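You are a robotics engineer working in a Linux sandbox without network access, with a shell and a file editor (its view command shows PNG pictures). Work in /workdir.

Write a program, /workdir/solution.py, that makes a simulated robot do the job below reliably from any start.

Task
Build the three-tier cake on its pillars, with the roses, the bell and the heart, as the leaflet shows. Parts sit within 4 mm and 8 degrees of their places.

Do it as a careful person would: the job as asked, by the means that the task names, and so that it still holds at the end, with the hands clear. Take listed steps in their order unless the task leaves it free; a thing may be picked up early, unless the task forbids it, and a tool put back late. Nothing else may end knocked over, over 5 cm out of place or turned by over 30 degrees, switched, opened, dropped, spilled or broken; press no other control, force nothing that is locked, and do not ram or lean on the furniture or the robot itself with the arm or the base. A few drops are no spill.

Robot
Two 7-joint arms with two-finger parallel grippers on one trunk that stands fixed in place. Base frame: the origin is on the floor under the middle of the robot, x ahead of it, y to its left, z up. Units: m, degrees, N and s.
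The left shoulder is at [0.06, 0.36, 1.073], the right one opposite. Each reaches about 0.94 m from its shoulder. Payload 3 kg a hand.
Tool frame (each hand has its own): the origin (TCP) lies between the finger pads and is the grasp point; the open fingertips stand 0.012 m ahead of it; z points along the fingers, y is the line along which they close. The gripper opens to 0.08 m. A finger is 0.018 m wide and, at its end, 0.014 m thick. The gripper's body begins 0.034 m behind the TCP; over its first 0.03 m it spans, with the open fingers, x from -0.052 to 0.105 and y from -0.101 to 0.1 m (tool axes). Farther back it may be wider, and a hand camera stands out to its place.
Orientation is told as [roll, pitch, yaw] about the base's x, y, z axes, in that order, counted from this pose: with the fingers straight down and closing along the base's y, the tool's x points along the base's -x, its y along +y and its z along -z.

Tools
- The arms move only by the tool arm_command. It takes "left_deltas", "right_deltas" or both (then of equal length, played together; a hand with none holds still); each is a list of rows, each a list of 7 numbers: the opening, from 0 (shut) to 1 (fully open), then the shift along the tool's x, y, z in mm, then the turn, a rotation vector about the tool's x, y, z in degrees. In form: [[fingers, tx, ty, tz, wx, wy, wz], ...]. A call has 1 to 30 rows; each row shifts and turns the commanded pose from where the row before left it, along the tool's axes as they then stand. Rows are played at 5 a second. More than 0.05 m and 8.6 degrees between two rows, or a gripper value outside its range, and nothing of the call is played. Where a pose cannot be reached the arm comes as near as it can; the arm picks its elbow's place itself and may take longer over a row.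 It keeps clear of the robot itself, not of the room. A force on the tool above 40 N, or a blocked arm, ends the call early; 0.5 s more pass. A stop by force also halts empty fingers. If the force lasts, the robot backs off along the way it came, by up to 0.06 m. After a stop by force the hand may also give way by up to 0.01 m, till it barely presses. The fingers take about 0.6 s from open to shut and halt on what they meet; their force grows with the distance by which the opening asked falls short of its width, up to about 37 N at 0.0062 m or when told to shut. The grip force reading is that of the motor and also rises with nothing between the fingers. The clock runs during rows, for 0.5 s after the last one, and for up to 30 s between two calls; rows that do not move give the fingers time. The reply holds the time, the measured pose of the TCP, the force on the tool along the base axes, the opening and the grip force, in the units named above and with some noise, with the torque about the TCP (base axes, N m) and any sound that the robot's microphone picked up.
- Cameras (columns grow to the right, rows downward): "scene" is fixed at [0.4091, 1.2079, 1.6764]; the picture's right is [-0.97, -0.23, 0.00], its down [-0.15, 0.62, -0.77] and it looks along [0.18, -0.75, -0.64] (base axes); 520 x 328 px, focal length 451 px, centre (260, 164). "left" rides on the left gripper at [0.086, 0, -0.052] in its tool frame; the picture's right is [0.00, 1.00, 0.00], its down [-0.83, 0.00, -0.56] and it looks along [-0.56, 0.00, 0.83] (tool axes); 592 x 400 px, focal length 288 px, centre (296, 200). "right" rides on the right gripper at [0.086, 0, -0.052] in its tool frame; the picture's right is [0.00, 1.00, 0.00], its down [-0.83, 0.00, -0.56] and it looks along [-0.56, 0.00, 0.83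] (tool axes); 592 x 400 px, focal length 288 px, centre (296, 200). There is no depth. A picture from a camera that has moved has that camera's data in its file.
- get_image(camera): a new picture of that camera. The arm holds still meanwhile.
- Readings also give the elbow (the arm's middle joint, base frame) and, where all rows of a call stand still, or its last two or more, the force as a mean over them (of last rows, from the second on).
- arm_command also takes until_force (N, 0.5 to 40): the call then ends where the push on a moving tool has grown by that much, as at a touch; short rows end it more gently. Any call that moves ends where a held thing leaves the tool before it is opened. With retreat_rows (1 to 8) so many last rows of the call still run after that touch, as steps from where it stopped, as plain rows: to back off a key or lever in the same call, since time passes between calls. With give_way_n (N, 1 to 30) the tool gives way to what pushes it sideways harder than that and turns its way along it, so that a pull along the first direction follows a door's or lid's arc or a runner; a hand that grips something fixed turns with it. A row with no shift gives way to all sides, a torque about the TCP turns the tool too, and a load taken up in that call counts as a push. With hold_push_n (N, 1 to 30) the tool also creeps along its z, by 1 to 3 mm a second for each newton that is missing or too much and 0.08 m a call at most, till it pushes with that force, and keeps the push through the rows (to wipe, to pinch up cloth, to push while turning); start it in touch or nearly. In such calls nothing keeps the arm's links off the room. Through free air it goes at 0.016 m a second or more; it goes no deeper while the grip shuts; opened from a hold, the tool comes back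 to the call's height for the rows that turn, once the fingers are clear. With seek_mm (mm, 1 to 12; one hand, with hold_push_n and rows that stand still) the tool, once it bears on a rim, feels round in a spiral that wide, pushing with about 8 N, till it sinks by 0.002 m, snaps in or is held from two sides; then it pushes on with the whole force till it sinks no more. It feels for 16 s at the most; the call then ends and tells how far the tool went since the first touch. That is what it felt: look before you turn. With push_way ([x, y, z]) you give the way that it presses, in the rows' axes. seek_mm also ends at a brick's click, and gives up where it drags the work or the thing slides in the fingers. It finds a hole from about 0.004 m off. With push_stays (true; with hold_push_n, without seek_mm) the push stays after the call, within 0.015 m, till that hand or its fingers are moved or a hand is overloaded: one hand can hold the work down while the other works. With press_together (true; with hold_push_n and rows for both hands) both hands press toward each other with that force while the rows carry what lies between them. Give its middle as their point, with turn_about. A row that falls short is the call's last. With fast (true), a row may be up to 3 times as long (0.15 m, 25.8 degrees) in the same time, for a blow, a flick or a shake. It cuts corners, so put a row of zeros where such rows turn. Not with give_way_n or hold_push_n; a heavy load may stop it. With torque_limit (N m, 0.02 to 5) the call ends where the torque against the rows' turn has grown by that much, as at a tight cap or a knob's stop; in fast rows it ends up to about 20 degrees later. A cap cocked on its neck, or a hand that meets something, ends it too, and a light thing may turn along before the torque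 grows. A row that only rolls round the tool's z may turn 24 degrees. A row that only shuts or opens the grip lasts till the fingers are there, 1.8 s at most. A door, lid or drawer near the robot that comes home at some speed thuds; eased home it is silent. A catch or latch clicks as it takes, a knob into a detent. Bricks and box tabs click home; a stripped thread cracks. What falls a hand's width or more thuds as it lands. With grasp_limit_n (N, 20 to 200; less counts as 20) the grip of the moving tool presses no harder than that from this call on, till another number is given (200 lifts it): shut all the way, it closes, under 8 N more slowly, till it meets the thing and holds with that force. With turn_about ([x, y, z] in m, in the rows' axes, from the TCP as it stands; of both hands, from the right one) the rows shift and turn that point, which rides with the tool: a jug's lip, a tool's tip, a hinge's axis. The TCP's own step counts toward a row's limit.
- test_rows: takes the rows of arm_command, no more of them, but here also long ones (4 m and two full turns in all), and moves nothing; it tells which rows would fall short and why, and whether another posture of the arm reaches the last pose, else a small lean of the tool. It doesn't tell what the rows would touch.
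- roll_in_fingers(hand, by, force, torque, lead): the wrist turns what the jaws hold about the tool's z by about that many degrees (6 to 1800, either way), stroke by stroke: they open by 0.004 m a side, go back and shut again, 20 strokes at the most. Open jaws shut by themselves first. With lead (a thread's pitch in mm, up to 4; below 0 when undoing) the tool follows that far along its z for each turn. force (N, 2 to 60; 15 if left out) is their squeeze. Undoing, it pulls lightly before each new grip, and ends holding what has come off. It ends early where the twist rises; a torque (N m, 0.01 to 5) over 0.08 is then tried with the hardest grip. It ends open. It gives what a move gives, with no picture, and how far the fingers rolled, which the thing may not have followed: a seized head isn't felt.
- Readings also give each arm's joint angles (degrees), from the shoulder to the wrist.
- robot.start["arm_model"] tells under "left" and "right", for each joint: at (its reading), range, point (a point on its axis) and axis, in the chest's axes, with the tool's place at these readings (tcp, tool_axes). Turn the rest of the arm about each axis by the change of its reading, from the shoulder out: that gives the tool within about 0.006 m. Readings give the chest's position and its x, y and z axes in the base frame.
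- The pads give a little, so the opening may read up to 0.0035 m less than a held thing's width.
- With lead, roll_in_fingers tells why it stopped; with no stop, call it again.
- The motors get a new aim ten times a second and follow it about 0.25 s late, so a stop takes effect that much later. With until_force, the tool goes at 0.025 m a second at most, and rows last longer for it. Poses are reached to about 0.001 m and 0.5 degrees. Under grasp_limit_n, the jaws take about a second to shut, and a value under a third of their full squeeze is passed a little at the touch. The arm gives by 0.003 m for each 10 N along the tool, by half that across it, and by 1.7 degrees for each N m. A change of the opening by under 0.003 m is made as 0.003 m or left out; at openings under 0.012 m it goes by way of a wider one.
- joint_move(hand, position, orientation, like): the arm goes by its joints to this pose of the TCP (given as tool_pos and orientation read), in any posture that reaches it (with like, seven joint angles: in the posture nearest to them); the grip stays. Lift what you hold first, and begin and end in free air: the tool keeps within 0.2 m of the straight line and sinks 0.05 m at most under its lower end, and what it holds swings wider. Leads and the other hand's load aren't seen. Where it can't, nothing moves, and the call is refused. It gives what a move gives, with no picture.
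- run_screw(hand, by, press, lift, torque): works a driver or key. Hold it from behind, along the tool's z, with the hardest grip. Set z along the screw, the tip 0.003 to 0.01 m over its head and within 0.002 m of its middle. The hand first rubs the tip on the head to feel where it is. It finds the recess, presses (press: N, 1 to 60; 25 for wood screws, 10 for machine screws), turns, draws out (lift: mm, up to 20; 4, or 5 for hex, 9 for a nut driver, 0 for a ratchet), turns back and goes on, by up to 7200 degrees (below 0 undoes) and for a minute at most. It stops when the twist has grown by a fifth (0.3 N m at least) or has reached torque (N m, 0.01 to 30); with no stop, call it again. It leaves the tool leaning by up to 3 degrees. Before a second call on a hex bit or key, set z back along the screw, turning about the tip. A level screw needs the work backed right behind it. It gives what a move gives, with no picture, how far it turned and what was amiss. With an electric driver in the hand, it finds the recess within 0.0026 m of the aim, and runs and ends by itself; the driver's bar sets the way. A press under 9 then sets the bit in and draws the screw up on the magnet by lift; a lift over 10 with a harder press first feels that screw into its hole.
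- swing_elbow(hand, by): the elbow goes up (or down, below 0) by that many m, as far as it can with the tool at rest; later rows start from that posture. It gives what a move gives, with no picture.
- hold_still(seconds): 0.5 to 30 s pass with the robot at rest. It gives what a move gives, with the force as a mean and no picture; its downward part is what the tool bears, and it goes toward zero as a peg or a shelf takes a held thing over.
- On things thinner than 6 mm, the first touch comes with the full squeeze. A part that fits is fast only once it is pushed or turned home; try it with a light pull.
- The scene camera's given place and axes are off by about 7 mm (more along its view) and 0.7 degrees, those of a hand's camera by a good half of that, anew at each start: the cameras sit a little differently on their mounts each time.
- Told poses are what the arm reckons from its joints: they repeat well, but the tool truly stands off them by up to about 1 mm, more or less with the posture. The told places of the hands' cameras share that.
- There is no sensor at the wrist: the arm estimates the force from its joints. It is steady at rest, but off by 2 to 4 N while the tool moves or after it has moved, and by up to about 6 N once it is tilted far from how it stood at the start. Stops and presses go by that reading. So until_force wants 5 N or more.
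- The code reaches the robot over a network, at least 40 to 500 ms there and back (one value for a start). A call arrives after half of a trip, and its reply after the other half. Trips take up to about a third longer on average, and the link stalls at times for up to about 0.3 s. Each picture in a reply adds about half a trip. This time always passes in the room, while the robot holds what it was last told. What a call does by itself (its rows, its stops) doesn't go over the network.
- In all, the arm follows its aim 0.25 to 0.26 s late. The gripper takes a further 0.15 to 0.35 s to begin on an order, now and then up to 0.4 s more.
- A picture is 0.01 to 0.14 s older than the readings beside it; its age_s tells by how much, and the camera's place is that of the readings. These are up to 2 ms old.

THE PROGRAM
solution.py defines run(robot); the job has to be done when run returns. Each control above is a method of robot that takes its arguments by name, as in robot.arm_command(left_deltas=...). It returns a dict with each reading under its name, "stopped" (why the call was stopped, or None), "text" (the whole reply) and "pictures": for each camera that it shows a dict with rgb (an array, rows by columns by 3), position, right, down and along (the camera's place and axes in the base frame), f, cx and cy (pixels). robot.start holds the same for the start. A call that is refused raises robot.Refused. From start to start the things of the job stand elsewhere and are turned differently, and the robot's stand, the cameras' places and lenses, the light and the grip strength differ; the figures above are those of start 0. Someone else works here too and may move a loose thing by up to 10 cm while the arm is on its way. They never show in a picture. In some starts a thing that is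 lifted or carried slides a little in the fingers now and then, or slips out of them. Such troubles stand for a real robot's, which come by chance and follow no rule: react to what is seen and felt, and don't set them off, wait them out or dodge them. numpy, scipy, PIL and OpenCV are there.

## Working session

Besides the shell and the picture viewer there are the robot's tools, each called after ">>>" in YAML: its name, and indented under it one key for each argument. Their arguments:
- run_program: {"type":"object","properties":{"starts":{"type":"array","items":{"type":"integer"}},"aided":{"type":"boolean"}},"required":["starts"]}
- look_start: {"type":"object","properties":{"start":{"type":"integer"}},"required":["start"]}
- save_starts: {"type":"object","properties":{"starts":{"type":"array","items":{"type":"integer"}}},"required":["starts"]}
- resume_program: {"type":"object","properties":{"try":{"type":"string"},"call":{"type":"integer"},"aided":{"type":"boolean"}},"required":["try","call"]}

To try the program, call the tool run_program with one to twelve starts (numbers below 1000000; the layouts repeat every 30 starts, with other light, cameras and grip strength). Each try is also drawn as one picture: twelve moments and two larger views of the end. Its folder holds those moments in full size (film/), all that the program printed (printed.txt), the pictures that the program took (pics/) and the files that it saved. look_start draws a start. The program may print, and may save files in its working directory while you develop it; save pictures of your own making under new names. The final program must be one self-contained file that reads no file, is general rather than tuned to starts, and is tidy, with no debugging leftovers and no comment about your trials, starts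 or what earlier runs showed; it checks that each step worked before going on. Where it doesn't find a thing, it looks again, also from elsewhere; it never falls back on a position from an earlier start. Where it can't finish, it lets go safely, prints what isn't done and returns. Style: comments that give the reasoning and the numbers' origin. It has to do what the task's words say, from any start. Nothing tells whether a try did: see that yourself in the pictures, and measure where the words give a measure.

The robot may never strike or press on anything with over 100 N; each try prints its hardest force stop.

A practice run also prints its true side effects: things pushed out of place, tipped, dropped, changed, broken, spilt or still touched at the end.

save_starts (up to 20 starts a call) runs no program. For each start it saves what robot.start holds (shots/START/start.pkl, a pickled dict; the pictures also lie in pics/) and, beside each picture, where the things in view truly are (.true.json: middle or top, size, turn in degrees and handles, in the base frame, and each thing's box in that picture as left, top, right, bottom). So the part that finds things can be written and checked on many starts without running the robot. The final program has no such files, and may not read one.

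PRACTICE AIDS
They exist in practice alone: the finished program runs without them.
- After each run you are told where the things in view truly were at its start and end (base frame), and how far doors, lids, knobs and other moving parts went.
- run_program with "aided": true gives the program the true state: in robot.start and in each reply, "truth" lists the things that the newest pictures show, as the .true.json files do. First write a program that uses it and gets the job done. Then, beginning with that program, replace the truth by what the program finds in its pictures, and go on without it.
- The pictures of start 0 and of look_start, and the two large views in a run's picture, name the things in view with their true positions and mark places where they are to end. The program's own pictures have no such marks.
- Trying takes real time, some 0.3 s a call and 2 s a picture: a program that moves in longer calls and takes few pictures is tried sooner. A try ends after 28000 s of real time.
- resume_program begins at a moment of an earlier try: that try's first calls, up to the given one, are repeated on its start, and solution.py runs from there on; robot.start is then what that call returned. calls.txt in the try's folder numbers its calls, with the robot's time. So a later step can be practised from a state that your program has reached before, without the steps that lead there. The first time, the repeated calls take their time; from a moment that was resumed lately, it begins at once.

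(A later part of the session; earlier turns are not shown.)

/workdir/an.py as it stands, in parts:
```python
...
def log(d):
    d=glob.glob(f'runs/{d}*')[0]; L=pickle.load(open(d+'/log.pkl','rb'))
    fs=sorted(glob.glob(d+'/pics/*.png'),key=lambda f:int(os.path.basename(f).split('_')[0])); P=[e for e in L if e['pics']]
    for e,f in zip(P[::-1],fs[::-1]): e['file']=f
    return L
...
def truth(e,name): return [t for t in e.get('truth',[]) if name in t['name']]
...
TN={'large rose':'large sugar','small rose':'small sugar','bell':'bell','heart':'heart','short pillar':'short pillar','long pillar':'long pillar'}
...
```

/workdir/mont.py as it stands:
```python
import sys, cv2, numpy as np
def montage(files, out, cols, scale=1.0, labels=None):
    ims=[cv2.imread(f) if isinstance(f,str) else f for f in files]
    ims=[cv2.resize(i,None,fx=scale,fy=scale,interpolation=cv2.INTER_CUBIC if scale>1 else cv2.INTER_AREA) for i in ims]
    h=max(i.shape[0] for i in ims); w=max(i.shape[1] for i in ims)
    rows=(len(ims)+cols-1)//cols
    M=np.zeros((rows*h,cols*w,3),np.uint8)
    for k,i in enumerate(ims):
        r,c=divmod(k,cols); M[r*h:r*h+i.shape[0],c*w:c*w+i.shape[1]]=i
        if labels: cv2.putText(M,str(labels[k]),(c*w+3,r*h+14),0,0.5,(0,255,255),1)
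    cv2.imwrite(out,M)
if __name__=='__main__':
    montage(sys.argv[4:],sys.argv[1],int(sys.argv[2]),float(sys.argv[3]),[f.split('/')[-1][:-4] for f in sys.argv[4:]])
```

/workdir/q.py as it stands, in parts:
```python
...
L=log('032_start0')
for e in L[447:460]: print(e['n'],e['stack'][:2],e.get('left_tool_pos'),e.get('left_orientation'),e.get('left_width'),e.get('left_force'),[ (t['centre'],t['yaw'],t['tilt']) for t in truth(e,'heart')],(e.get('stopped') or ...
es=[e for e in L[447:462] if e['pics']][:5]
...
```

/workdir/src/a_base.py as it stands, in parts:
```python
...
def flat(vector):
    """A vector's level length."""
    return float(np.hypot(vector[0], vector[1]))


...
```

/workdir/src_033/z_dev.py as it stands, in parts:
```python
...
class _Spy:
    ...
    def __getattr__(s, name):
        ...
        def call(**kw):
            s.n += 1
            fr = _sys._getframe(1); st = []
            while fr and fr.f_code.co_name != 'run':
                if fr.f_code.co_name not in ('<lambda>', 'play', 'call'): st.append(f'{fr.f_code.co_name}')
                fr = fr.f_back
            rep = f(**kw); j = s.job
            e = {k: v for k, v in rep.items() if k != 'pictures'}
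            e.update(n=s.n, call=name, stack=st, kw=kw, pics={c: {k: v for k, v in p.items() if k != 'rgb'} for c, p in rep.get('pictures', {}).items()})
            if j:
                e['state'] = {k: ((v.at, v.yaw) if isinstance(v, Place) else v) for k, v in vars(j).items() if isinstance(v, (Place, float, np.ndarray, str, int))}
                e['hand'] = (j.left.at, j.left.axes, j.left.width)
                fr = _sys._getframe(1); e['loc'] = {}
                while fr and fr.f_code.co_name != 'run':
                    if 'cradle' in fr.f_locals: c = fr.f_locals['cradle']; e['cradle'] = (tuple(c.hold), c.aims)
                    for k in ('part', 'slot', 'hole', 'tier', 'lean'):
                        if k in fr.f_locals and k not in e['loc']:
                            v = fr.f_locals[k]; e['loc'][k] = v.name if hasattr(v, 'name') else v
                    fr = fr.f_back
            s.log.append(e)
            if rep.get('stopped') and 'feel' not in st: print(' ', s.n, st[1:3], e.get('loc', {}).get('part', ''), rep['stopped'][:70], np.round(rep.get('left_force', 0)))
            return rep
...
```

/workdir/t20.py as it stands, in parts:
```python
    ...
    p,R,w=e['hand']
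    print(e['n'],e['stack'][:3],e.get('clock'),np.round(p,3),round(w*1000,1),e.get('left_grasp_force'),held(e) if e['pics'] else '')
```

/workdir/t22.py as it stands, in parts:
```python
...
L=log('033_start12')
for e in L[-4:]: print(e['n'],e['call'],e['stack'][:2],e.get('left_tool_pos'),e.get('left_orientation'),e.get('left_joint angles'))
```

>>> run_program:
  starts: [31,32,34,35,36,37,38,39,41,43,45,47]
  aided: true

```text
start 31: the program ran to its end; ended at 330 s after 182 calls; force stops 0; side effects: none; picture: runs/036_start31/film.png
truly, at the start (base frame, m): bottom cake tier middle [0.738, 0.193, 0.773], turned -99.0 degrees; middle cake tier middle [0.708, 0.578, 0.794], turned -79.0 degrees; top cake tier middle [0.859, 0.504, 0.792], turned -79.0 degrees; large sugar rose middle [0.588, -0.058, 0.766], turned -81.0 degrees; small sugar rose middle [0.644, -0.048, 0.764], turned -81.0 degrees; short pillar middle [0.759, -0.03, 0.78], turned -81.0 degrees; long pillar middle [0.818, -0.021, 0.789], turned -81.0 degrees; large sugar rose middle [0.597, -0.119, 0.766], turned -81.0 degrees; small sugar rose middle [0.654, -0.109, 0.764], turned -81.0 degrees; short pillar middle [0.768, -0.091, 0.78], turned -81.0 degrees; long pillar middle [0.828, -0.082, 0.789], turned -81.0 degrees; large sugar rose middle [0.607, -0.18, 0.766], turned -81.0 degrees; small sugar rose middle [0.663, -0.171, 0.764], turned -81.0 degrees; short pillar middle [0.778, -0.153, 0.78], turned -81.0 degrees; long pillar middle [0.837, -0.143, 0.789], turned -81.0 degrees; large sugar rose middle [0.617, -0.241, 0.766], turned -81.0 degrees
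truly, at the end (base frame, m): bottom cake tier middle [0.738, 0.193, 0.773], turned -99.0 degrees; middle cake tier middle [0.708, 0.578, 0.794], turned -79.0 degrees; top cake tier middle [0.859, 0.504, 0.792], turned -79.0 degrees; large sugar rose middle [0.809, 0.182, 0.806], turned -99.0 degrees; small sugar rose middle [0.51, -0.032, 0.764], turned -81.0 degrees; short pillar middle [0.625, -0.014, 0.78], turned -81.0 degrees; long pillar middle [0.779, 0.223, 0.802], turned -100.0 degrees; large sugar rose middle [0.75, 0.264, 0.806], turned -89.0 degrees; small sugar rose middle [0.52, -0.093, 0.764], turned -81.0 degrees; short pillar middle [0.635, -0.075, 0.78], turned -81.0 degrees; long pillar middle [0.768, 0.152, 0.802], turned -99.0 degrees; large sugar rose middle [0.727, 0.122, 0.806], turned -99.0 degrees; small sugar rose middle [0.53, -0.154, 0.764], turned -81.0 degrees; short pillar middle [0.644, -0.136, 0.78], turned -81.0 degrees; long pillar middle [0.709, 0.235, 0.802], turned -101.0 degrees; large sugar rose middle [0.667, 0.205, 0.806], turned -99.0 degrees
Stopped: the left hand did not get to [ 0.712 -0.189  0.871] (None). Not done: the long pillars, the middle tier, the small roses, the short pillars, the top tier, the heart, putting the tray back, putting the foam back
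calls 182

start 32: the program ran to its end; ended at 590 s after 373 calls; force stops 0; side effects: none; picture: runs/036_start32/film.png
truly, at the start (base frame, m): bottom cake tier middle [0.712, 0.213, 0.773], turned -95.0 degrees; middle cake tier middle [0.757, 0.578, 0.794], turned -96.0 degrees; top cake tier middle [0.881, 0.464, 0.792], turned -96.0 degrees; large sugar rose middle [0.595, 0.002, 0.766], turned -89.0 degrees; small sugar rose middle [0.652, 0.003, 0.764], turned -89.0 degrees; short pillar middle [0.768, 0.005, 0.78], turned -89.0 degrees; long pillar middle [0.828, 0.005, 0.789], turned -89.0 degrees; large sugar rose middle [0.595, -0.06, 0.766], turned -89.0 degrees; small sugar rose middle [0.652, -0.059, 0.764], turned -89.0 degrees; short pillar middle [0.768, -0.057, 0.78], turned -89.0 degrees; long pillar middle [0.828, -0.057, 0.789], turned -89.0 degrees; large sugar rose middle [0.596, -0.122, 0.766], turned -89.0 degrees; small sugar rose middle [0.653, -0.121, 0.764], turned -89.0 degrees; short pillar middle [0.769, -0.119, 0.78], turned -89.0 degrees; long pillar middle [0.829, -0.119, 0.789], turned -89.0 degrees; large sugar rose middle [0.597, -0.184, 0.766], turned -89.0 degrees
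truly, at the end (base frame, m): bottom cake tier middle [0.712, 0.213, 0.773], turned -95.0 degrees; middle cake tier middle [0.711, 0.214, 0.868], turned -95.0 degrees; top cake tier middle [0.677, 0.438, 0.792], turned -55.0 degrees; short pillar middle [0.733, 0.188, 0.895], turned -96.0 degrees; large sugar rose middle [0.718, 0.286, 0.806], turned -95.0 degrees; small sugar rose middle [0.716, 0.261, 0.893], turned -95.0 degrees; short pillar middle [0.634, -0.022, 0.78], turned -89.0 degrees; large sugar rose middle [0.706, 0.142, 0.806], turned -95.0 degrees; small sugar rose middle [0.707, 0.166, 0.893], turned -83.0 degrees; short pillar middle [0.636, -0.084, 0.78], turned -89.0 degrees; large sugar rose middle [0.64, 0.219, 0.806], turned -96.0 degrees; small sugar rose middle [0.664, 0.218, 0.893], turned -96.0 degrees; short pillar middle [0.737, 0.235, 0.895], turned -96.0 degrees; heart topper middle [0.58, -0.118, 0.78], turned -89.0 degrees; decoration board middle [0.577, -0.054, 0.75], turned -89.0 degrees; cake leaflet middle [1.046, 0.033, 0.873], turned -101.0 degrees
tray [4. 1.] 0
middle tier pushed [-0.1 -0.2  1. ] lean [ 0.7 -0.   8.8]
middle tier down [1.5 0.3 3.1]
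middle tier free [-0.7 -0.6  1.2]
middle tier short 0.9 [-0.9 -0.4  1.2]
middle tier short 0.7 [-0.8 -0.1  1.2]
  373 ['shift', 'take'] short pillar stopped in row 6 (left hand): the held thing left the tool; the comman [ 1. -1.  0.]
Stopped: the left hand did not get to [ 0.633 -0.022  0.853] (stopped in row 6 (left hand): the held thing left the tool; the commanded pose is now the measured one). Not done: the short pillars, the top tier, the heart, putting the tray back, putting the foam back
calls 373

start 34: the program ran to its end; ended at 744 s after 479 calls; force stops 0; side effects: none; picture: runs/036_start34/film.png
truly, at the start (base frame, m): bottom cake tier middle [0.729, 0.196, 0.773], turned -84.0 degrees; middle cake tier middle [0.661, 0.566, 0.794], turned -88.0 degrees; top cake tier middle [0.8, 0.471, 0.792], turned -88.0 degrees; large sugar rose middle [0.592, -0.001, 0.766], turned -91.0 degrees; small sugar rose middle [0.649, -0.002, 0.764], turned -91.0 degrees; short pillar middle [0.765, -0.005, 0.78], turned -91.0 degrees; long pillar middle [0.825, -0.006, 0.789], turned -91.0 degrees; large sugar rose middle [0.591, -0.063, 0.766], turned -91.0 degrees; small sugar rose middle [0.648, -0.064, 0.764], turned -91.0 degrees; short pillar middle [0.764, -0.067, 0.78], turned -91.0 degrees; long pillar middle [0.824, -0.068, 0.789], turned -91.0 degrees; large sugar rose middle [0.589, -0.125, 0.766], turned -91.0 degrees; small sugar rose middle [0.646, -0.126, 0.764], turned -91.0 degrees; short pillar middle [0.762, -0.129, 0.78], turned -91.0 degrees; long pillar middle [0.822, -0.13, 0.789], turned -91.0 degrees; large sugar rose middle [0.588, -0.187, 0.766], turned -91.0 degrees
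truly, at the end (base frame, m): bottom cake tier middle [0.729, 0.195, 0.773], turned -84.0 degrees; middle cake tier middle [0.729, 0.195, 0.868], turned -83.0 degrees; top cake tier middle [0.728, 0.196, 0.949], turned -84.0 degrees; large sugar rose middle [0.721, 0.267, 0.806], turned -92.0 degrees; small sugar rose middle [0.722, 0.242, 0.893], turned -82.0 degrees; heart topper middle [0.576, -0.118, 0.78], turned -92.0 degrees; decoration board middle [0.578, -0.058, 0.75], turned -91.0 degrees
  144 ['insert', 'set_part'] long pillar stopped in row 25 (left hand): the force on the tool changed by as muc [0. 1. 1.]
tray [ 1. -2.] -1
middle tier pushed [0.  0.3 0. ] lean [ 0.  -0.2  8.4]
middle tier down [0.9 1.7 2.2]
middle tier free [-1.3 -0.4  0.2]
middle tier short 1.4 [-1.3 -0.7  0.4]
middle tier short 1.3 [-1.2 -0.6  0.4]
middle tier short 0.6 [-0.8  0.   0.3]
tray [  2. -28.] 79
tray [1. 3.] 1
top tier pushed [-0.2  0.1 -0. ] lean [-0.  -0.8  9. ]
top tier down [1.2 3.8 3.8]
top tier free [-1.4  1.3  0.9]
top tier short -0.3 [-1.8  1.2 -0. ]
  479 ['shift', 'take'] heart stopped in row 6 (left hand): the held thing left the tool; the comman [ 2. -2. -0.]
Stopped: the left hand did not get to [ 0.576 -0.121  0.849] (stopped in row 6 (left hand): the held thing left the tool; the commanded pose is now the measured one). Not done: the heart, putting the tray back, putting the foam back
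calls 479

start 35: the program ran to its end; ended at 436 s after 232 calls; force stops 0; side effects: tc tray is still touched; picture: runs/036_start35/film.png
truly, at the start (base frame, m): bottom cake tier middle [0.746, 0.196, 0.773], turned -96.0 degrees; middle cake tier middle [0.724, 0.6, 0.794], turned -103.0 degrees; top cake tier middle [0.833, 0.472, 0.792], turned -103.0 degrees; large sugar rose middle [0.614, -0.038, 0.766], turned -87.0 degrees; small sugar rose middle [0.671, -0.035, 0.764], turned -87.0 degrees; short pillar middle [0.787, -0.029, 0.78], turned -87.0 degrees; long pillar middle [0.847, -0.026, 0.789], turned -87.0 degrees; large sugar rose middle [0.617, -0.1, 0.766], turned -87.0 degrees; small sugar rose middle [0.674, -0.097, 0.764], turned -87.0 degrees; short pillar middle [0.79, -0.091, 0.78], turned -87.0 degrees; long pillar middle [0.85, -0.088, 0.789], turned -87.0 degrees; large sugar rose middle [0.62, -0.162, 0.766], turned -87.0 degrees; small sugar rose middle [0.677, -0.159, 0.764], turned -87.0 degrees; short pillar middle [0.793, -0.153, 0.78], turned -87.0 degrees; long pillar middle [0.853, -0.15, 0.789], turned -87.0 degrees; large sugar rose middle [0.623, -0.224, 0.766], turned -87.0 degrees
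truly, at the end (base frame, m): bottom cake tier middle [0.746, 0.195, 0.773], turned -96.0 degrees; middle cake tier middle [0.51, 0.401, 0.794], turned -56.0 degrees; top cake tier middle [0.678, 0.395, 0.792], turned -56.0 degrees; large sugar rose middle [0.818, 0.187, 0.806], turned -97.0 degrees; short pillar middle [0.633, 0.005, 0.78], turned -87.0 degrees; long pillar middle [0.786, 0.227, 0.802], turned -95.0 degrees; large sugar rose middle [0.754, 0.266, 0.806], turned -96.0 degrees; short pillar middle [0.636, -0.057, 0.78], turned -87.0 degrees; long pillar middle [0.779, 0.155, 0.802], turned -97.0 degrees; large sugar rose middle [0.739, 0.123, 0.806], turned -96.0 degrees; short pillar middle [0.639, -0.119, 0.78], turned -87.0 degrees; long pillar middle [0.715, 0.235, 0.802], turned -100.0 degrees; large sugar rose middle [0.674, 0.202, 0.806], turned -97.0 degrees; short pillar middle [0.643, -0.18, 0.78], turned -87.0 degrees; long pillar middle [0.707, 0.163, 0.802], turned -97.0 degrees; sugar bell middle [0.744, 0.194, 0.819], turned 33.0 degrees
  49 ['insert', 'set_part'] bell stopped in row 12 (left hand): the force on the tool changed by as muc [ 1. -2.  1.]
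  50 ['insert', 'set_part'] bell stopped in row 4 (left hand): the force on the tool changed by as much [-2. -1.  1.]
missed bell (0, 0)
  147 ['insert', 'set_part'] long pillar stopped in row 14 (left hand): the force on the tool changed by as muc [-2.  0. -0.]
tray [ 2. -1.] -1
Stopped: the middle tier is not where it should be. Not done: the middle tier, the small roses, the short pillars, the top tier, the heart, putting the tray back, putting the foam back
calls 232

start 36: the program ran to its end; ended at 810 s after 518 calls; force stops 0; side effects: none; picture: runs/036_start36/film.png
truly, at the start (base frame, m): bottom cake tier middle [0.717, 0.214, 0.773], turned -99.0 degrees; middle cake tier middle [0.755, 0.588, 0.794], turned -94.0 degrees; top cake tier middle [0.883, 0.479, 0.792], turned -94.0 degrees; large sugar rose middle [0.598, -0.015, 0.766], turned -92.0 degrees; small sugar rose middle [0.655, -0.017, 0.764], turned -92.0 degrees; short pillar middle [0.771, -0.02, 0.78], turned -92.0 degrees; long pillar middle [0.831, -0.022, 0.789], turned -92.0 degrees; large sugar rose middle [0.596, -0.077, 0.766], turned -92.0 degrees; small sugar rose middle [0.653, -0.079, 0.764], turned -92.0 degrees; short pillar middle [0.769, -0.082, 0.78], turned -92.0 degrees; long pillar middle [0.829, -0.084, 0.789], turned -92.0 degrees; large sugar rose middle [0.594, -0.139, 0.766], turned -92.0 degrees; small sugar rose middle [0.651, -0.14, 0.764], turned -92.0 degrees; short pillar middle [0.767, -0.144, 0.78], turned -92.0 degrees; long pillar middle [0.827, -0.146, 0.789], turned -92.0 degrees; large sugar rose middle [0.592, -0.201, 0.766], turned -92.0 degrees
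truly, at the end (base frame, m): bottom cake tier middle [0.717, 0.214, 0.773], turned -99.0 degrees; middle cake tier middle [0.716, 0.213, 0.868], turned -99.0 degrees; top cake tier middle [0.715, 0.215, 0.949], turned -99.0 degrees; large sugar rose middle [0.728, 0.285, 0.806], turned -98.0 degrees; small sugar rose middle [0.723, 0.26, 0.893], turned -99.0 degrees; short pillar middle [0.696, 0.241, 0.895], turned -99.0 degrees; long pillar middle [0.686, 0.255, 0.802], turned -99.0 degrees; large sugar rose middle [0.646, 0.226, 0.806], turned -99.0 degrees; small sugar rose middle [0.669, 0.221, 0.893], turned -99.0 degrees; heart topper middle [0.715, 0.215, 0.982], turned -99.0 degrees
  48 ['insert', 'set_part'] bell stopped in row 11 (left hand): the force on the tool changed by as muc [ 3. -0.  2.]
  49 ['insert', 'set_part'] bell stopped in row 14 (left hand): the force on the tool changed by as muc [-1. -0.  3.]
  159 ['insert', 'set_part'] long pillar stopped in row 9 (left hand): the force on the tool changed by as much [1. 1. 2.]
  197 ['insert', 'set_part'] long pillar stopped in row 25 (left hand): the force on the tool changed by as muc [2. 1. 2.]
tray [-7. -8.] -1
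middle tier pushed [-0.2  1.  -0.3] lean [-0.5 -0.9  9.6]
middle tier down [2.  0.8 2.5]
middle tier free [-1.6 -0.8 -0.1]
middle tier short 1.5 [-1.6 -0.4 -0.1]
middle tier short 0.9 [-1.3  0.3 -0.1]
middle tier short 0.5 [-1.1  0.7 -0.1]
  279 ['insert', 'set_part'] small rose stopped in row 21 (left hand): the force on the tool changed by as muc [-1.  2.  0.]
  351 ['insert', 'set_part'] short pillar stopped in row 14 (left hand): the force on the tool changed by as muc [ 0. -0.  1.]
tray [0. 1.] 1
top tier pushed [0.4 1.2 0. ] lean [ 0.3 -0.1  9. ]
top tier down [1.3 4.  4. ]
top tier free [-1.4  0.4 -0.3]
top tier short 0.2 [-1.5  0.8  0. ]
  484 ['insert', 'set_part'] heart stopped in row 14 (left hand): the force on the tool changed by as muc [2. 0. 3.]
tray [-1.  0.] -1
tray [-1. -3.] 0
foam [-0.136  0.039  0.   ] -1
foam [-0.011  0.022  0.   ] -1
The cake is built.
calls 518

start 37: the program ran to its end; ended at 991 s after 513 calls; force stops 2, the hardest at 40 N; side effects: none; picture: runs/036_start37/film.png
truly, at the start (base frame, m): bottom cake tier middle [0.727, 0.2, 0.773], turned -99.0 degrees; middle cake tier middle [0.659, 0.594, 0.794], turned -88.0 degrees; top cake tier middle [0.798, 0.5, 0.792], turned -88.0 degrees; large sugar rose middle [0.579, -0.039, 0.766], turned -86.0 degrees; small sugar rose middle [0.636, -0.035, 0.764], turned -86.0 degrees; short pillar middle [0.752, -0.027, 0.78], turned -86.0 degrees; long pillar middle [0.812, -0.023, 0.789], turned -86.0 degrees; large sugar rose middle [0.583, -0.101, 0.766], turned -86.0 degrees; small sugar rose middle [0.64, -0.097, 0.764], turned -86.0 degrees; short pillar middle [0.756, -0.089, 0.78], turned -86.0 degrees; long pillar middle [0.816, -0.085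, 0.789], turned -86.0 degrees; large sugar rose middle [0.587, -0.163, 0.766], turned -86.0 degrees; small sugar rose middle [0.645, -0.159, 0.764], turned -86.0 degrees; short pillar middle [0.76, -0.151, 0.78], turned -86.0 degrees; long pillar middle [0.82, -0.147, 0.789], turned -86.0 degrees; large sugar rose middle [0.592, -0.225, 0.766], turned -86.0 degrees
truly, at the end (base frame, m): bottom cake tier middle [0.727, 0.2, 0.773], turned -99.0 degrees; middle cake tier middle [0.727, 0.2, 0.868], turned -99.0 degrees; top cake tier middle [0.727, 0.199, 0.949], turned -98.0 degrees; large sugar rose middle [0.798, 0.189, 0.806], turned -99.0 degrees; large sugar rose middle [0.739, 0.271, 0.806], turned -99.0 degrees; small sugar rose middle [0.735, 0.247, 0.893], turned -99.0 degrees; short pillar middle [0.707, 0.227, 0.895], turned -99.0 degrees; long pillar middle [0.757, 0.158, 0.802], turned -98.0 degrees; large sugar rose middle [0.716, 0.129, 0.806], turned -99.0 degrees; long pillar middle [0.698, 0.241, 0.802], turned -100.0 degrees; large sugar rose middle [0.656, 0.211, 0.806], turned -100.0 degrees; small sugar rose middle [0.68, 0.208, 0.893], turned -99.0 degrees; heart topper middle [0.726, 0.2, 0.982], turned -98.0 degrees
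tray [ 2. -2.] -1
middle tier pushed [ 0.1 -0.2  0. ] lean [0.1 0.7 8.5]
middle tier down [1.8 0.9 3. ]
middle tier free [-1.  -0.6  0.4]
middle tier short 1.2 [-1.  -0.8  0.4]
middle tier short 0.2 [-0.3  0.2  0.3]
tray [1. 2.] 1
top tier pushed [ 0.3 -0.   0. ] lean [-0.  -0.4  9. ]
top tier down [0.9 5.  4.8]
top tier free [-0.6  1.6  1.5]
top tier short 0.8 [-1.  -0.3  0. ]
top tier short -0.1 [ 0.3 -0.2  0. ]
tray [-0. -8.] -3
tray [-1.  2.] 0
foam [-0.12   0.033  0.   ] 1
  506 ['put_foam_back', 'g']  stopped in row 24 (left hand): the force on the tool passed its limit  [-1.  4. -0.]
  507 ['put_foam_back', 'g']  stopped in row 7 (left hand): the force on the tool passed its limit a [-2.  3.  0.]
foam [-0.011  0.015  0.   ] -1
The cake is built.
calls 513

start 38: the program ran to its end; ended at 526 s after 325 calls; force stops 0; side effects: none; picture: runs/036_start38/film.png
truly, at the start (base frame, m): bottom cake tier middle [0.746, 0.221, 0.773], turned -87.0 degrees; middle cake tier middle [0.755, 0.576, 0.794], turned -96.0 degrees; top cake tier middle [0.878, 0.462, 0.792], turned -96.0 degrees; large sugar rose middle [0.593, -0.033, 0.766], turned -91.0 degrees; small sugar rose middle [0.65, -0.033, 0.764], turned -91.0 degrees; short pillar middle [0.766, -0.036, 0.78], turned -91.0 degrees; long pillar middle [0.826, -0.037, 0.789], turned -91.0 degrees; large sugar rose middle [0.591, -0.095, 0.766], turned -91.0 degrees; small sugar rose middle [0.649, -0.095, 0.764], turned -91.0 degrees; short pillar middle [0.765, -0.098, 0.78], turned -91.0 degrees; long pillar middle [0.825, -0.099, 0.789], turned -91.0 degrees; large sugar rose middle [0.59, -0.157, 0.766], turned -91.0 degrees; small sugar rose middle [0.647, -0.157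, 0.764], turned -91.0 degrees; short pillar middle [0.763, -0.16, 0.78], turned -91.0 degrees; long pillar middle [0.823, -0.161, 0.789], turned -91.0 degrees; large sugar rose middle [0.589, -0.219, 0.766], turned -91.0 degrees
truly, at the end (base frame, m): bottom cake tier middle [0.746, 0.221, 0.773], turned -87.0 degrees; middle cake tier middle [0.745, 0.219, 0.868], turned -87.0 degrees; top cake tier middle [0.678, 0.42, 0.792], turned -56.0 degrees; small sugar rose middle [0.792, 0.222, 0.893], turned -87.0 degrees; short pillar middle [0.655, 0.063, 0.78], turned -92.0 degrees; large sugar rose middle [0.742, 0.293, 0.806], turned -87.0 degrees; small sugar rose middle [0.742, 0.266, 0.893], turned -88.0 degrees; short pillar middle [0.653, 0.001, 0.78], turned -92.0 degrees; small sugar rose middle [0.747, 0.171, 0.893], turned -79.0 degrees; short pillar middle [0.651, -0.061, 0.78], turned -92.0 degrees; long pillar middle [0.708, 0.254, 0.802], turned -92.0 degrees; large sugar rose middle [0.674, 0.217, 0.806], turned -87.0 degrees; small sugar rose middle [0.532, -0.12, 0.764], turned -77.0 degrees; short pillar middle [0.647, -0.122, 0.78], turned -92.0 degrees; heart topper middle [0.59, -0.092, 0.78], turned -92.0 degrees; decoration board middle [0.594, -0.028, 0.75], turned -92.0 degrees
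  70 ['insert', 'set_part'] large rose stopped in row 12 (left hand): the force on the tool changed by as muc [-0. -1. -0.]
  142 ['insert', 'set_part'] long pillar stopped in row 20 (left hand): the force on the tool changed by as muc [ 1. -2. -1.]
  199 ['insert', 'set_part'] long pillar stopped in row 24 (left hand): the force on the tool changed by as muc [ 2. -0. -0.]
tray [ 1. -0.] -1
middle tier pushed [-0.  -0.   0.2] lean [0.4 0.3 9.5]
middle tier down [1.8 1.7 2.9]
middle tier free [-1.4 -0.1  0.3]
middle tier short 0.6 [-0.7 -0.2  0.3]
  325 ['shift', 'take'] small rose stopped in row 5 (left hand): the held thing left the tool; the comman [ 0.  0. -0.]
Stopped: the left hand did not get to [ 0.533 -0.121  0.83 ] (stopped in row 5 (left hand): the held thing left the tool; the commanded pose is now the measured one). Not done: the small roses, the short pillars, the top tier, the heart, putting the tray back, putting the foam back
calls 325

start 39: the program ran to its end; ended at 897 s after 529 calls; force stops 0; side effects: none; picture: runs/036_start39/film.png
truly, at the start (base frame, m): bottom cake tier middle [0.746, 0.209, 0.773], turned -89.0 degrees; middle cake tier middle [0.787, 0.554, 0.794], turned -80.0 degrees; top cake tier middle [0.937, 0.479, 0.792], turned -80.0 degrees; large sugar rose middle [0.602, -0.035, 0.766], turned -93.0 degrees; small sugar rose middle [0.659, -0.037, 0.764], turned -93.0 degrees; short pillar middle [0.775, -0.043, 0.78], turned -93.0 degrees; long pillar middle [0.835, -0.046, 0.789], turned -93.0 degrees; large sugar rose middle [0.599, -0.097, 0.766], turned -93.0 degrees; small sugar rose middle [0.656, -0.099, 0.764], turned -93.0 degrees; short pillar middle [0.772, -0.105, 0.78],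 turned -93.0 degrees; long pillar middle [0.832, -0.108, 0.789], turned -93.0 degrees; large sugar rose middle [0.595, -0.159, 0.766], turned -93.0 degrees; small sugar rose middle [0.653, -0.161, 0.764], turned -93.0 degrees; short pillar middle [0.769, -0.167, 0.78], turned -93.0 degrees; long pillar middle [0.829, -0.17, 0.789], turned -93.0 degrees; large sugar rose middle [0.592, -0.221, 0.766], turned -93.0 degrees
truly, at the end (base frame, m): bottom cake tier middle [0.746, 0.209, 0.773], turned -89.0 degrees; middle cake tier middle [0.746, 0.209, 0.868], turned -88.0 degrees; top cake tier middle [0.745, 0.209, 0.949], turned -87.0 degrees; large sugar rose middle [0.747, 0.136, 0.806], turned -89.0 degrees; large sugar rose middle [0.674, 0.207, 0.806], turned -89.0 degrees; small sugar rose middle [0.698, 0.207, 0.893], turned -68.0 degrees; heart topper middle [0.745, 0.208, 0.982], turned -89.0 degrees; decoration board middle [0.716, -0.086, 0.75], turned -108.0 degrees
  192 ['insert', 'set_part'] long pillar stopped in row 14 (left hand): the force on the tool changed by as muc [ 1. -0.  2.]
tray [ 2. -3.] -1
middle tier pushed [ 0.  -0.   0.3] lean [-0.3  0.4  8.8]
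middle tier down [1.2 0.5 2.5]
middle tier free [-1.1 -0.   0.3]
middle tier short 0.6 [-0.6 -0.3  0.5]
tray [3. 4.] 1
top tier pushed [-0.1 -0.4  0. ] lean [-0.2 -0.2  9. ]
top tier down [1.4 6.4 4.9]
top tier free [-1.1  1.8  1.1]
top tier short 0.6 [-1.2 -0.1  0. ]
tray [ 0. -3.] -1
tray [0. 0.] 0
foam [-0.108  0.093  0.   ] -2
foam [-0.018  0.055  0.   ] -12
foam [0.001 0.047 0.   ] -15
foam [0.001 0.047 0.   ] -15
Stopped: the foam is not back in its place. Not done: putting the foam back
calls 529

start 41: the program ran to its end; ended at 935 s after 537 calls; force stops 0; side effects: none; picture: runs/036_start41/film.png
truly, at the start (base frame, m): bottom cake tier middle [0.736, 0.226, 0.773], turned -85.0 degrees; middle cake tier middle [0.701, 0.575, 0.794], turned -70.0 degrees; top cake tier middle [0.862, 0.526, 0.792], turned -70.0 degrees; large sugar rose middle [0.585, -0.036, 0.766], turned -89.0 degrees; small sugar rose middle [0.642, -0.034, 0.764], turned -89.0 degrees; short pillar middle [0.758, -0.031, 0.78], turned -89.0 degrees; long pillar middle [0.818, -0.03, 0.789], turned -89.0 degrees; large sugar rose middle [0.587, -0.098, 0.766], turned -89.0 degrees; small sugar rose middle [0.644, -0.096, 0.764], turned -89.0 degrees; short pillar middle [0.76, -0.093, 0.78], turned -89.0 degrees; long pillar middle [0.82, -0.092, 0.789], turned -89.0 degrees; large sugar rose middle [0.588, -0.16, 0.766], turned -89.0 degrees; small sugar rose middle [0.645, -0.158, 0.764], turned -89.0 degrees; short pillar middle [0.761, -0.155, 0.78], turned -89.0 degrees; long pillar middle [0.821, -0.154, 0.789], turned -89.0 degrees; large sugar rose middle [0.59, -0.222, 0.766], turned -89.0 degrees
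truly, at the end (base frame, m): bottom cake tier middle [0.736, 0.226, 0.773], turned -85.0 degrees; middle cake tier middle [0.735, 0.227, 0.868], turned -84.0 degrees; top cake tier middle [0.734, 0.227, 0.949], turned -84.0 degrees; large sugar rose middle [0.664, 0.219, 0.806], turned -85.0 degrees; small sugar rose middle [0.687, 0.222, 0.893], turned -85.0 degrees; heart topper middle [0.733, 0.227, 0.982], turned -84.0 degrees; decoration board middle [0.7, -0.082, 0.75], turned -103.0 degrees
  52 ['insert', 'set_part'] bell stopped in row 10 (left hand): the force on the tool changed by as muc [ 1.  0. -1.]
tray [ 2. -2.] -1
middle tier pushed [-0.4  1.  -0.7] lean [ 0.  -0.1  9.6]
middle tier down [1.7 1.8 2. ]
middle tier free [-2. -0. -0.]
middle tier short 1.3 [-1.6 -0.2  0.1]
middle tier short 0.2 [-1.2  0.9  0.1]
tray [-0.  3.] 1
top tier pushed [-0.4 -0.  -0. ] lean [-0.5 -0.5  9. ]
top tier down [0.5 8.1 5.4]
top tier free [-2.   3.4  2.2]
top tier short 0.6 [-1.2 -0.1  0. ]
tray [-2. -2.] -1
tray [-1.  1.] 0
foam [-0.118  0.097  0.   ] 0
foam [-0.018  0.05   0.   ] -13
foam [-0.002  0.043  0.   ] -15
foam [-0.002  0.043  0.   ] -15
Stopped: the foam is not back in its place. Not done: putting the foam back
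calls 537

start 43: the program ran to its end; ended at 834 s after 516 calls; force stops 0; side effects: none; picture: runs/036_start43/film.png
truly, at the start (base frame, m): bottom cake tier middle [0.719, 0.188, 0.773], turned -96.0 degrees; middle cake tier middle [0.728, 0.597, 0.794], turned -87.0 degrees; top cake tier middle [0.868, 0.503, 0.792], turned -87.0 degrees; large sugar rose middle [0.608, -0.011, 0.766], turned -88.0 degrees; small sugar rose middle [0.665, -0.009, 0.764], turned -88.0 degrees; short pillar middle [0.781, -0.006, 0.78], turned -88.0 degrees; long pillar middle [0.841, -0.004, 0.789], turned -88.0 degrees; large sugar rose middle [0.61, -0.073, 0.766], turned -88.0 degrees; small sugar rose middle [0.667, -0.071, 0.764], turned -88.0 degrees; short pillar middle [0.783, -0.068, 0.78], turned -88.0 degrees; long pillar middle [0.843, -0.066, 0.789], turned -88.0 degrees; large sugar rose middle [0.612, -0.135, 0.766], turned -88.0 degrees; small sugar rose middle [0.669, -0.133, 0.764], turned -88.0 degrees; short pillar middle [0.785, -0.13, 0.78], turned -88.0 degrees; long pillar middle [0.845, -0.128, 0.789], turned -88.0 degrees; large sugar rose middle [0.614, -0.197, 0.766], turned -88.0 degrees
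truly, at the end (base frame, m): bottom cake tier middle [0.719, 0.188, 0.773], turned -96.0 degrees; middle cake tier middle [0.719, 0.187, 0.868], turned -96.0 degrees; top cake tier middle [0.717, 0.188, 0.949], turned -95.0 degrees; large sugar rose middle [0.727, 0.259, 0.806], turned -96.0 degrees; small sugar rose middle [0.723, 0.235, 0.893], turned -95.0 degrees; short pillar middle [0.697, 0.213, 0.895], turned -96.0 degrees; large sugar rose middle [0.712, 0.117, 0.806], turned -97.0 degrees; long pillar middle [0.687, 0.227, 0.802], turned -96.0 degrees; large sugar rose middle [0.648, 0.196, 0.806], turned -96.0 degrees; small sugar rose middle [0.671, 0.191, 0.893], turned -78.0 degrees; short pillar middle [0.744, 0.209, 0.895], turned -94.0 degrees; heart topper middle [0.718, 0.188, 0.982], turned -95.0 degrees
  49 ['insert', 'set_part'] bell stopped in row 10 (left hand): the force on the tool changed by as muc [-1.  1.  0.]
  50 ['insert', 'set_part'] bell stopped in row 4 (left hand): the force on the tool changed by as much [-1.  1. -0.]
missed bell (0, 0)
  129 ['insert', 'set_part'] large rose stopped in row 20 (left hand): the force on the tool changed by as muc [-0. -2. -0.]
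tray [ 1. -2.] 0
middle tier pushed [-0.5  0.3 -0.7] lean [0.1 0.6 9.1]
middle tier down [2.2 1.3 2. ]
middle tier free [-0.7  0.8 -0.3]
middle tier short 0.7 [-1.3  0.6 -0.2]
tray [-7. 11.] 1
top tier pushed [ 0.   0.1 -0. ] lean [-0.3 -0.2  9. ]
top tier down [0.2 5.8 4. ]
top tier free [-0.3  2.3 -0.3]
top tier short -1.4 [-0.8  2.1 -0. ]
tray [ 0. -3.] 0
tray [-2.  5.] 1
foam [-0.128  0.038  0.   ] -1
foam [-0.012  0.021  0.   ] -1
The cake is built.
calls 516

start 45: the program ran to its end; ended at 946 s after 533 calls; force stops 0; side effects: none; picture: runs/036_start45/film.png
truly, at the start (base frame, m): bottom cake tier middle [0.735, 0.214, 0.773], turned -98.0 degrees; middle cake tier middle [0.724, 0.563, 0.794], turned -94.0 degrees; top cake tier middle [0.852, 0.455, 0.792], turned -94.0 degrees; large sugar rose middle [0.603, -0.049, 0.766], turned -94.0 degrees; small sugar rose middle [0.66, -0.052, 0.764], turned -94.0 degrees; short pillar middle [0.776, -0.06, 0.78], turned -94.0 degrees; long pillar middle [0.836, -0.064, 0.789], turned -94.0 degrees; large sugar rose middle [0.599, -0.11, 0.766], turned -94.0 degrees; small sugar rose middle [0.656, -0.114, 0.764], turned -94.0 degrees; short pillar middle [0.772, -0.122, 0.78], turned -94.0 degrees; long pillar middle [0.831, -0.126, 0.789], turned -94.0 degrees; large sugar rose middle [0.594, -0.172, 0.766], turned -94.0 degrees; small sugar rose middle [0.651, -0.176, 0.764], turned -94.0 degrees; short pillar middle [0.767, -0.184, 0.78], turned -94.0 degrees; long pillar middle [0.827, -0.188, 0.789], turned -94.0 degrees; large sugar rose middle [0.59, -0.234, 0.766], turned -94.0 degrees
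truly, at the end (base frame, m): bottom cake tier middle [0.735, 0.214, 0.773], turned -98.0 degrees; middle cake tier middle [0.733, 0.213, 0.868], turned -99.0 degrees; top cake tier middle [0.735, 0.214, 0.949], turned -99.0 degrees; large sugar rose middle [0.724, 0.144, 0.806], turned -99.0 degrees; small sugar rose middle [0.726, 0.166, 0.893], turned -98.0 degrees; large sugar rose middle [0.664, 0.224, 0.806], turned -99.0 degrees; small sugar rose middle [0.686, 0.221, 0.893], turned -99.0 degrees; heart topper middle [0.735, 0.214, 0.982], turned -98.0 degrees; decoration board middle [0.718, -0.102, 0.75], turned -108.0 degrees
  175 ['insert', 'set_part'] long pillar stopped in row 13 (left hand): the force on the tool changed by as muc [1. 2. 2.]
tray [ 2. -1.] -1
middle tier pushed [0.2 0.1 0. ] lean [-0.1 -0.2  8.9]
middle tier down [1.5 1.1 2.5]
middle tier free [-1.7 -0.2  0.3]
middle tier short 1.3 [-1.4 -0.2  0. ]
middle tier short 0.6 [-0.4 -0.4 -0.2]
  274 ['insert', 'set_part'] small rose stopped in row 9 (left hand): the force on the tool changed by as much [3. 2. 4.]
  293 ['insert', 'set_part'] small rose stopped in row 10 (left hand): the force on the tool changed by as muc [2. 4. 2.]
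tray [1. 1.] 0
top tier pushed [ 0.2 -0.3 -0. ] lean [-0.  -0.6  9. ]
top tier down [0.8 4.4 4.4]
top tier free [-2.4  0.7  2.1]
top tier short 1.7 [-0.8 -1.6 -0. ]
top tier short -0.5 [ 1.4 -0.3 -0. ]
  479 ['insert', 'set_part'] heart stopped in row 9 (left hand): the force on the tool changed by as much [ 1. -0.  3.]
tray [-0. -4.] -1
tray [-0. -1.] 0
foam [-0.131  0.108  0.   ] 0
foam [-0.018  0.055  0.   ] -12
foam [0.002 0.047 0.   ] -14
foam [0.002 0.047 0.   ] -14
Stopped: the foam is not back in its place. Not done: putting the foam back
calls 533

start 47: the program ran to its end; ended at 902 s after 512 calls; force stops 0; side effects: none; picture: runs/036_start47/film.png
truly, at the start (base frame, m): bottom cake tier middle [0.715, 0.208, 0.773], turned -105.0 degrees; middle cake tier middle [0.712, 0.59, 0.794], turned -99.0 degrees; top cake tier middle [0.83, 0.471, 0.792], turned -99.0 degrees; large sugar rose middle [0.583, -0.034, 0.766], turned -87.0 degrees; small sugar rose middle [0.64, -0.03, 0.764], turned -87.0 degrees; short pillar middle [0.755, -0.023, 0.78], turned -87.0 degrees; long pillar middle [0.815, -0.019, 0.789], turned -87.0 degrees; large sugar rose middle [0.586, -0.096, 0.766], turned -87.0 degrees; small sugar rose middle [0.643, -0.092, 0.764], turned -87.0 degrees; short pillar middle [0.759, -0.085, 0.78], turned -87.0 degrees; long pillar middle [0.819, -0.081, 0.789], turned -87.0 degrees; large sugar rose middle [0.59, -0.158, 0.766], turned -87.0 degrees; small sugar rose middle [0.647, -0.154, 0.764], turned -87.0 degrees; short pillar middle [0.763, -0.147, 0.78], turned -87.0 degrees; long pillar middle [0.823, -0.143, 0.789], turned -87.0 degrees; large sugar rose middle [0.594, -0.22, 0.766], turned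 -87.0 degrees
truly, at the end (base frame, m): bottom cake tier middle [0.715, 0.208, 0.773], turned -105.0 degrees; middle cake tier middle [0.715, 0.207, 0.868], turned -106.0 degrees; top cake tier middle [0.716, 0.208, 0.949], turned -107.0 degrees; large sugar rose middle [0.735, 0.278, 0.806], turned -105.0 degrees; small sugar rose middle [0.728, 0.253, 0.893], turned -105.0 degrees; short pillar middle [0.699, 0.237, 0.895], turned -106.0 degrees; long pillar middle [0.69, 0.253, 0.802], turned -105.0 degrees; large sugar rose middle [0.646, 0.227, 0.806], turned -106.0 degrees; small sugar rose middle [0.669, 0.22, 0.893], turned -104.0 degrees; heart topper middle [0.717, 0.207, 0.982], turned -106.0 degrees
slid on the way large rose [-0. -0. -3.]
tray [ 2. -1.] -1
middle tier pushed [0.  0.  0.1] lean [ 0.4 -0.1  8.8]
middle tier down [1.8 0.8 2.7]
middle tier free [-1.6 -0.8  0.1]
middle tier short 1.4 [-1.5 -0.2  0.3]
middle tier short 0.4 [-0.7  0.5  0.3]
tray [1. 1.] 0
top tier pushed [-0.1  0.   0. ] lean [-0.3 -0.4  9. ]
top tier down [1.8 4.5 4.4]
top tier free [-2.1  1.1  1.6]
top tier short 1.5 [-2.7  0.4  0. ]
top tier short -0.3 [-0.4  0.8  0. ]
tray [-1. -3.] -1
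tray [-1. -2.] 0
foam [-0.124  0.036  0.   ] 0
foam [-0.012  0.017  0.   ] -2
The cake is built.
calls 512
```

```bash
cd /workdir && cat > t24.py <<'E'
from an import *
for s in (32,34,38):
    L=log(f'036_start{s}')
    for e in L[-3:]:
        print(s,e['n'],e['stack'][:3],e.get('clock'),e.get('left_tool_pos'),e.get('left_width'),e.get('left_grasp_force'))
    print('   ',L[-1]['text'][-420:].replace('\n',' | ') if s==32 else '')
    e=L[-1]; part=e['loc']['part']; p=np.array(e['left_tool_pos'])
    print('   ',[ (t['centre'],t['tilt']) for t in truth(e,TN[part]) if flat(np.array(t['centre'])-p)<0.05])
L=log('036_start35')
for e in L[40:62]:
    print(e['n'],e['stack'][:3],e.get('left_tool_pos'),e.get('left_width'),np.round(e.get('left_force',0),1),(e.get('stopped') or '')[:20],[(t['centre'],t['tilt'],t['yaw']) for t in truth(e,'bell')])
E
python3 t24.py
```

```text
32 371 ['move', 'grasp', 'take'] 586.4 [0.6331, -0.0217, 0.8015] 0.0353 0.0
32 372 ['grip', 'pinch', 'grasp'] 588.2 [0.633, -0.0218, 0.8024] 0.0166 17.1
32 373 ['move', 'shift', 'take'] 589.8 [0.6332, -0.0217, 0.8419] 0.0065 0.1
    width: 0.0799 | right_grasp_force: 0.0 | right_joint angles: [8.3, -50.3, -21.6, 154.7, -16.9, 74.1, -1.3] | right_elbow: [-0.128, -0.4181, 1.334] | left joints allow a turn about the tool's z of: [320.0, -60.0] | chest position: [-0.0001, -0.0001, 1.0729] | chest axes: [[1.0, 0.0, 0.0001], [0.0, 1.0, 0.0], [-0.0001, 0.0, 1.0]] | stopped in row 6 (left hand): the held thing left the tool; the commanded pose is now the measured one
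    [([0.634, -0.022, 0.78], 0)]
34 477 ['pinch', 'grasp', 'take'] 740.8 [0.5755, -0.1212, 0.7976] 0.0072 0.1
34 478 ['grip', 'pinch', 'grasp'] 742.4 [0.5757, -0.1211, 0.7978] 0.006 19.9
34 479 ['move', 'shift', 'take'] 743.9 [0.5751, -0.1209, 0.8411] 0.0008 0.1
    
    []
38 323 ['feel', 'grasp', 'take'] 522.6 [0.5327, -0.1206, 0.7791] 0.0396 0.0
38 324 ['grip', 'pinch', 'grasp'] 524.5 [0.5327, -0.1206, 0.7793] 0.022 18.0
38 325 ['move', 'shift', 'take'] 526.0 [0.5323, -0.1205, 0.8128] 0.0172 0.1
    
    []
41 ['move', 'grasp', 'take'] [0.5757, -0.029, 0.7765] 0.0421 [-1.9 -0.6 -0.5]  []
42 ['grip', 'pinch', 'grasp'] [0.5758, -0.0291, 0.7767] 0.0243 [-1.6  0.2  0.3]  []
43 ['move', 'shift', 'take'] [0.5755, -0.0291, 0.8272] 0.0243 [-0.5 -0.2  0.7]  []
44 ['look', 'take', 'set_part'] None None 0  []
45 ['move', 'travel', 'insert'] [0.7462, 0.1947, 0.8734] 0.0243 [-1.5 -1.4 -0.1]  []
46 ['look', 'insert', 'set_part'] None None 0  []
47 ['move', 'insert', 'set_part'] [0.7459, 0.1954, 0.8736] 0.0243 [-1.4 -0.5 -0.2]  []
48 ['move', 'settle', 'enter'] [0.7448, 0.1953, 0.8445] 0.0243 [0.2 0.6 0.1]  []
49 ['enter', 'insert', 'set_part'] [0.7437, 0.1938, 0.8354] 0.0243 [ 1.1 -1.5  1.3] stopped in row 12 (l []
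50 ['enter', 'insert', 'set_part'] [0.7441, 0.194, 0.8351] 0.0243 [-1.6 -1.4  0.7] stopped in row 4 (le []
51 ['move', 'shift', 'insert'] [0.7446, 0.1956, 0.8499] 0.0243 [-1.7 -1.2  0. ]  []
52 ['move', 'travel', 'insert'] [0.7455, 0.1947, 0.8742] 0.0243 [-1.2 -1.1 -0.2]  []
53 ['look', 'insert', 'set_part'] None None 0  []
54 ['move', 'insert', 'set_part'] [0.7454, 0.1948, 0.874] 0.0243 [-1.3 -1.  -0.3]  []
55 ['move', 'settle', 'enter'] [0.7455, 0.1949, 0.8444] 0.0243 [-0.3 -0.2 -0.4]  []
56 ['enter', 'insert', 'set_part'] [0.7448, 0.1949, 0.8233] 0.0254 [-0.2 -2.1  2.3]  []
57 ['grip', 'let_go', 'insert'] [0.745, 0.1956, 0.8223] 0.0324 [-1.3 -1.5 -0.2]  []
58 ['move', 'shift', 'let_go'] [0.7451, 0.1959, 0.8691] 0.0324 [-1.3 -0.8 -0.6]  []
59 ['look', 'insert', 'set_part'] None None 0  []
60 ['move', 'travel', 'locate'] [0.5199, -0.095, 0.9112] 0.0324 [-0.3 -1.6  0.4]  []
61 ['look', 'locate', 'locate_foam'] None None 0  []
62 ['move', 'grasp', 'take'] [0.4608, -0.0031, 0.8702] 0.0475 [-0.8 -0.7  0.7]  []
```

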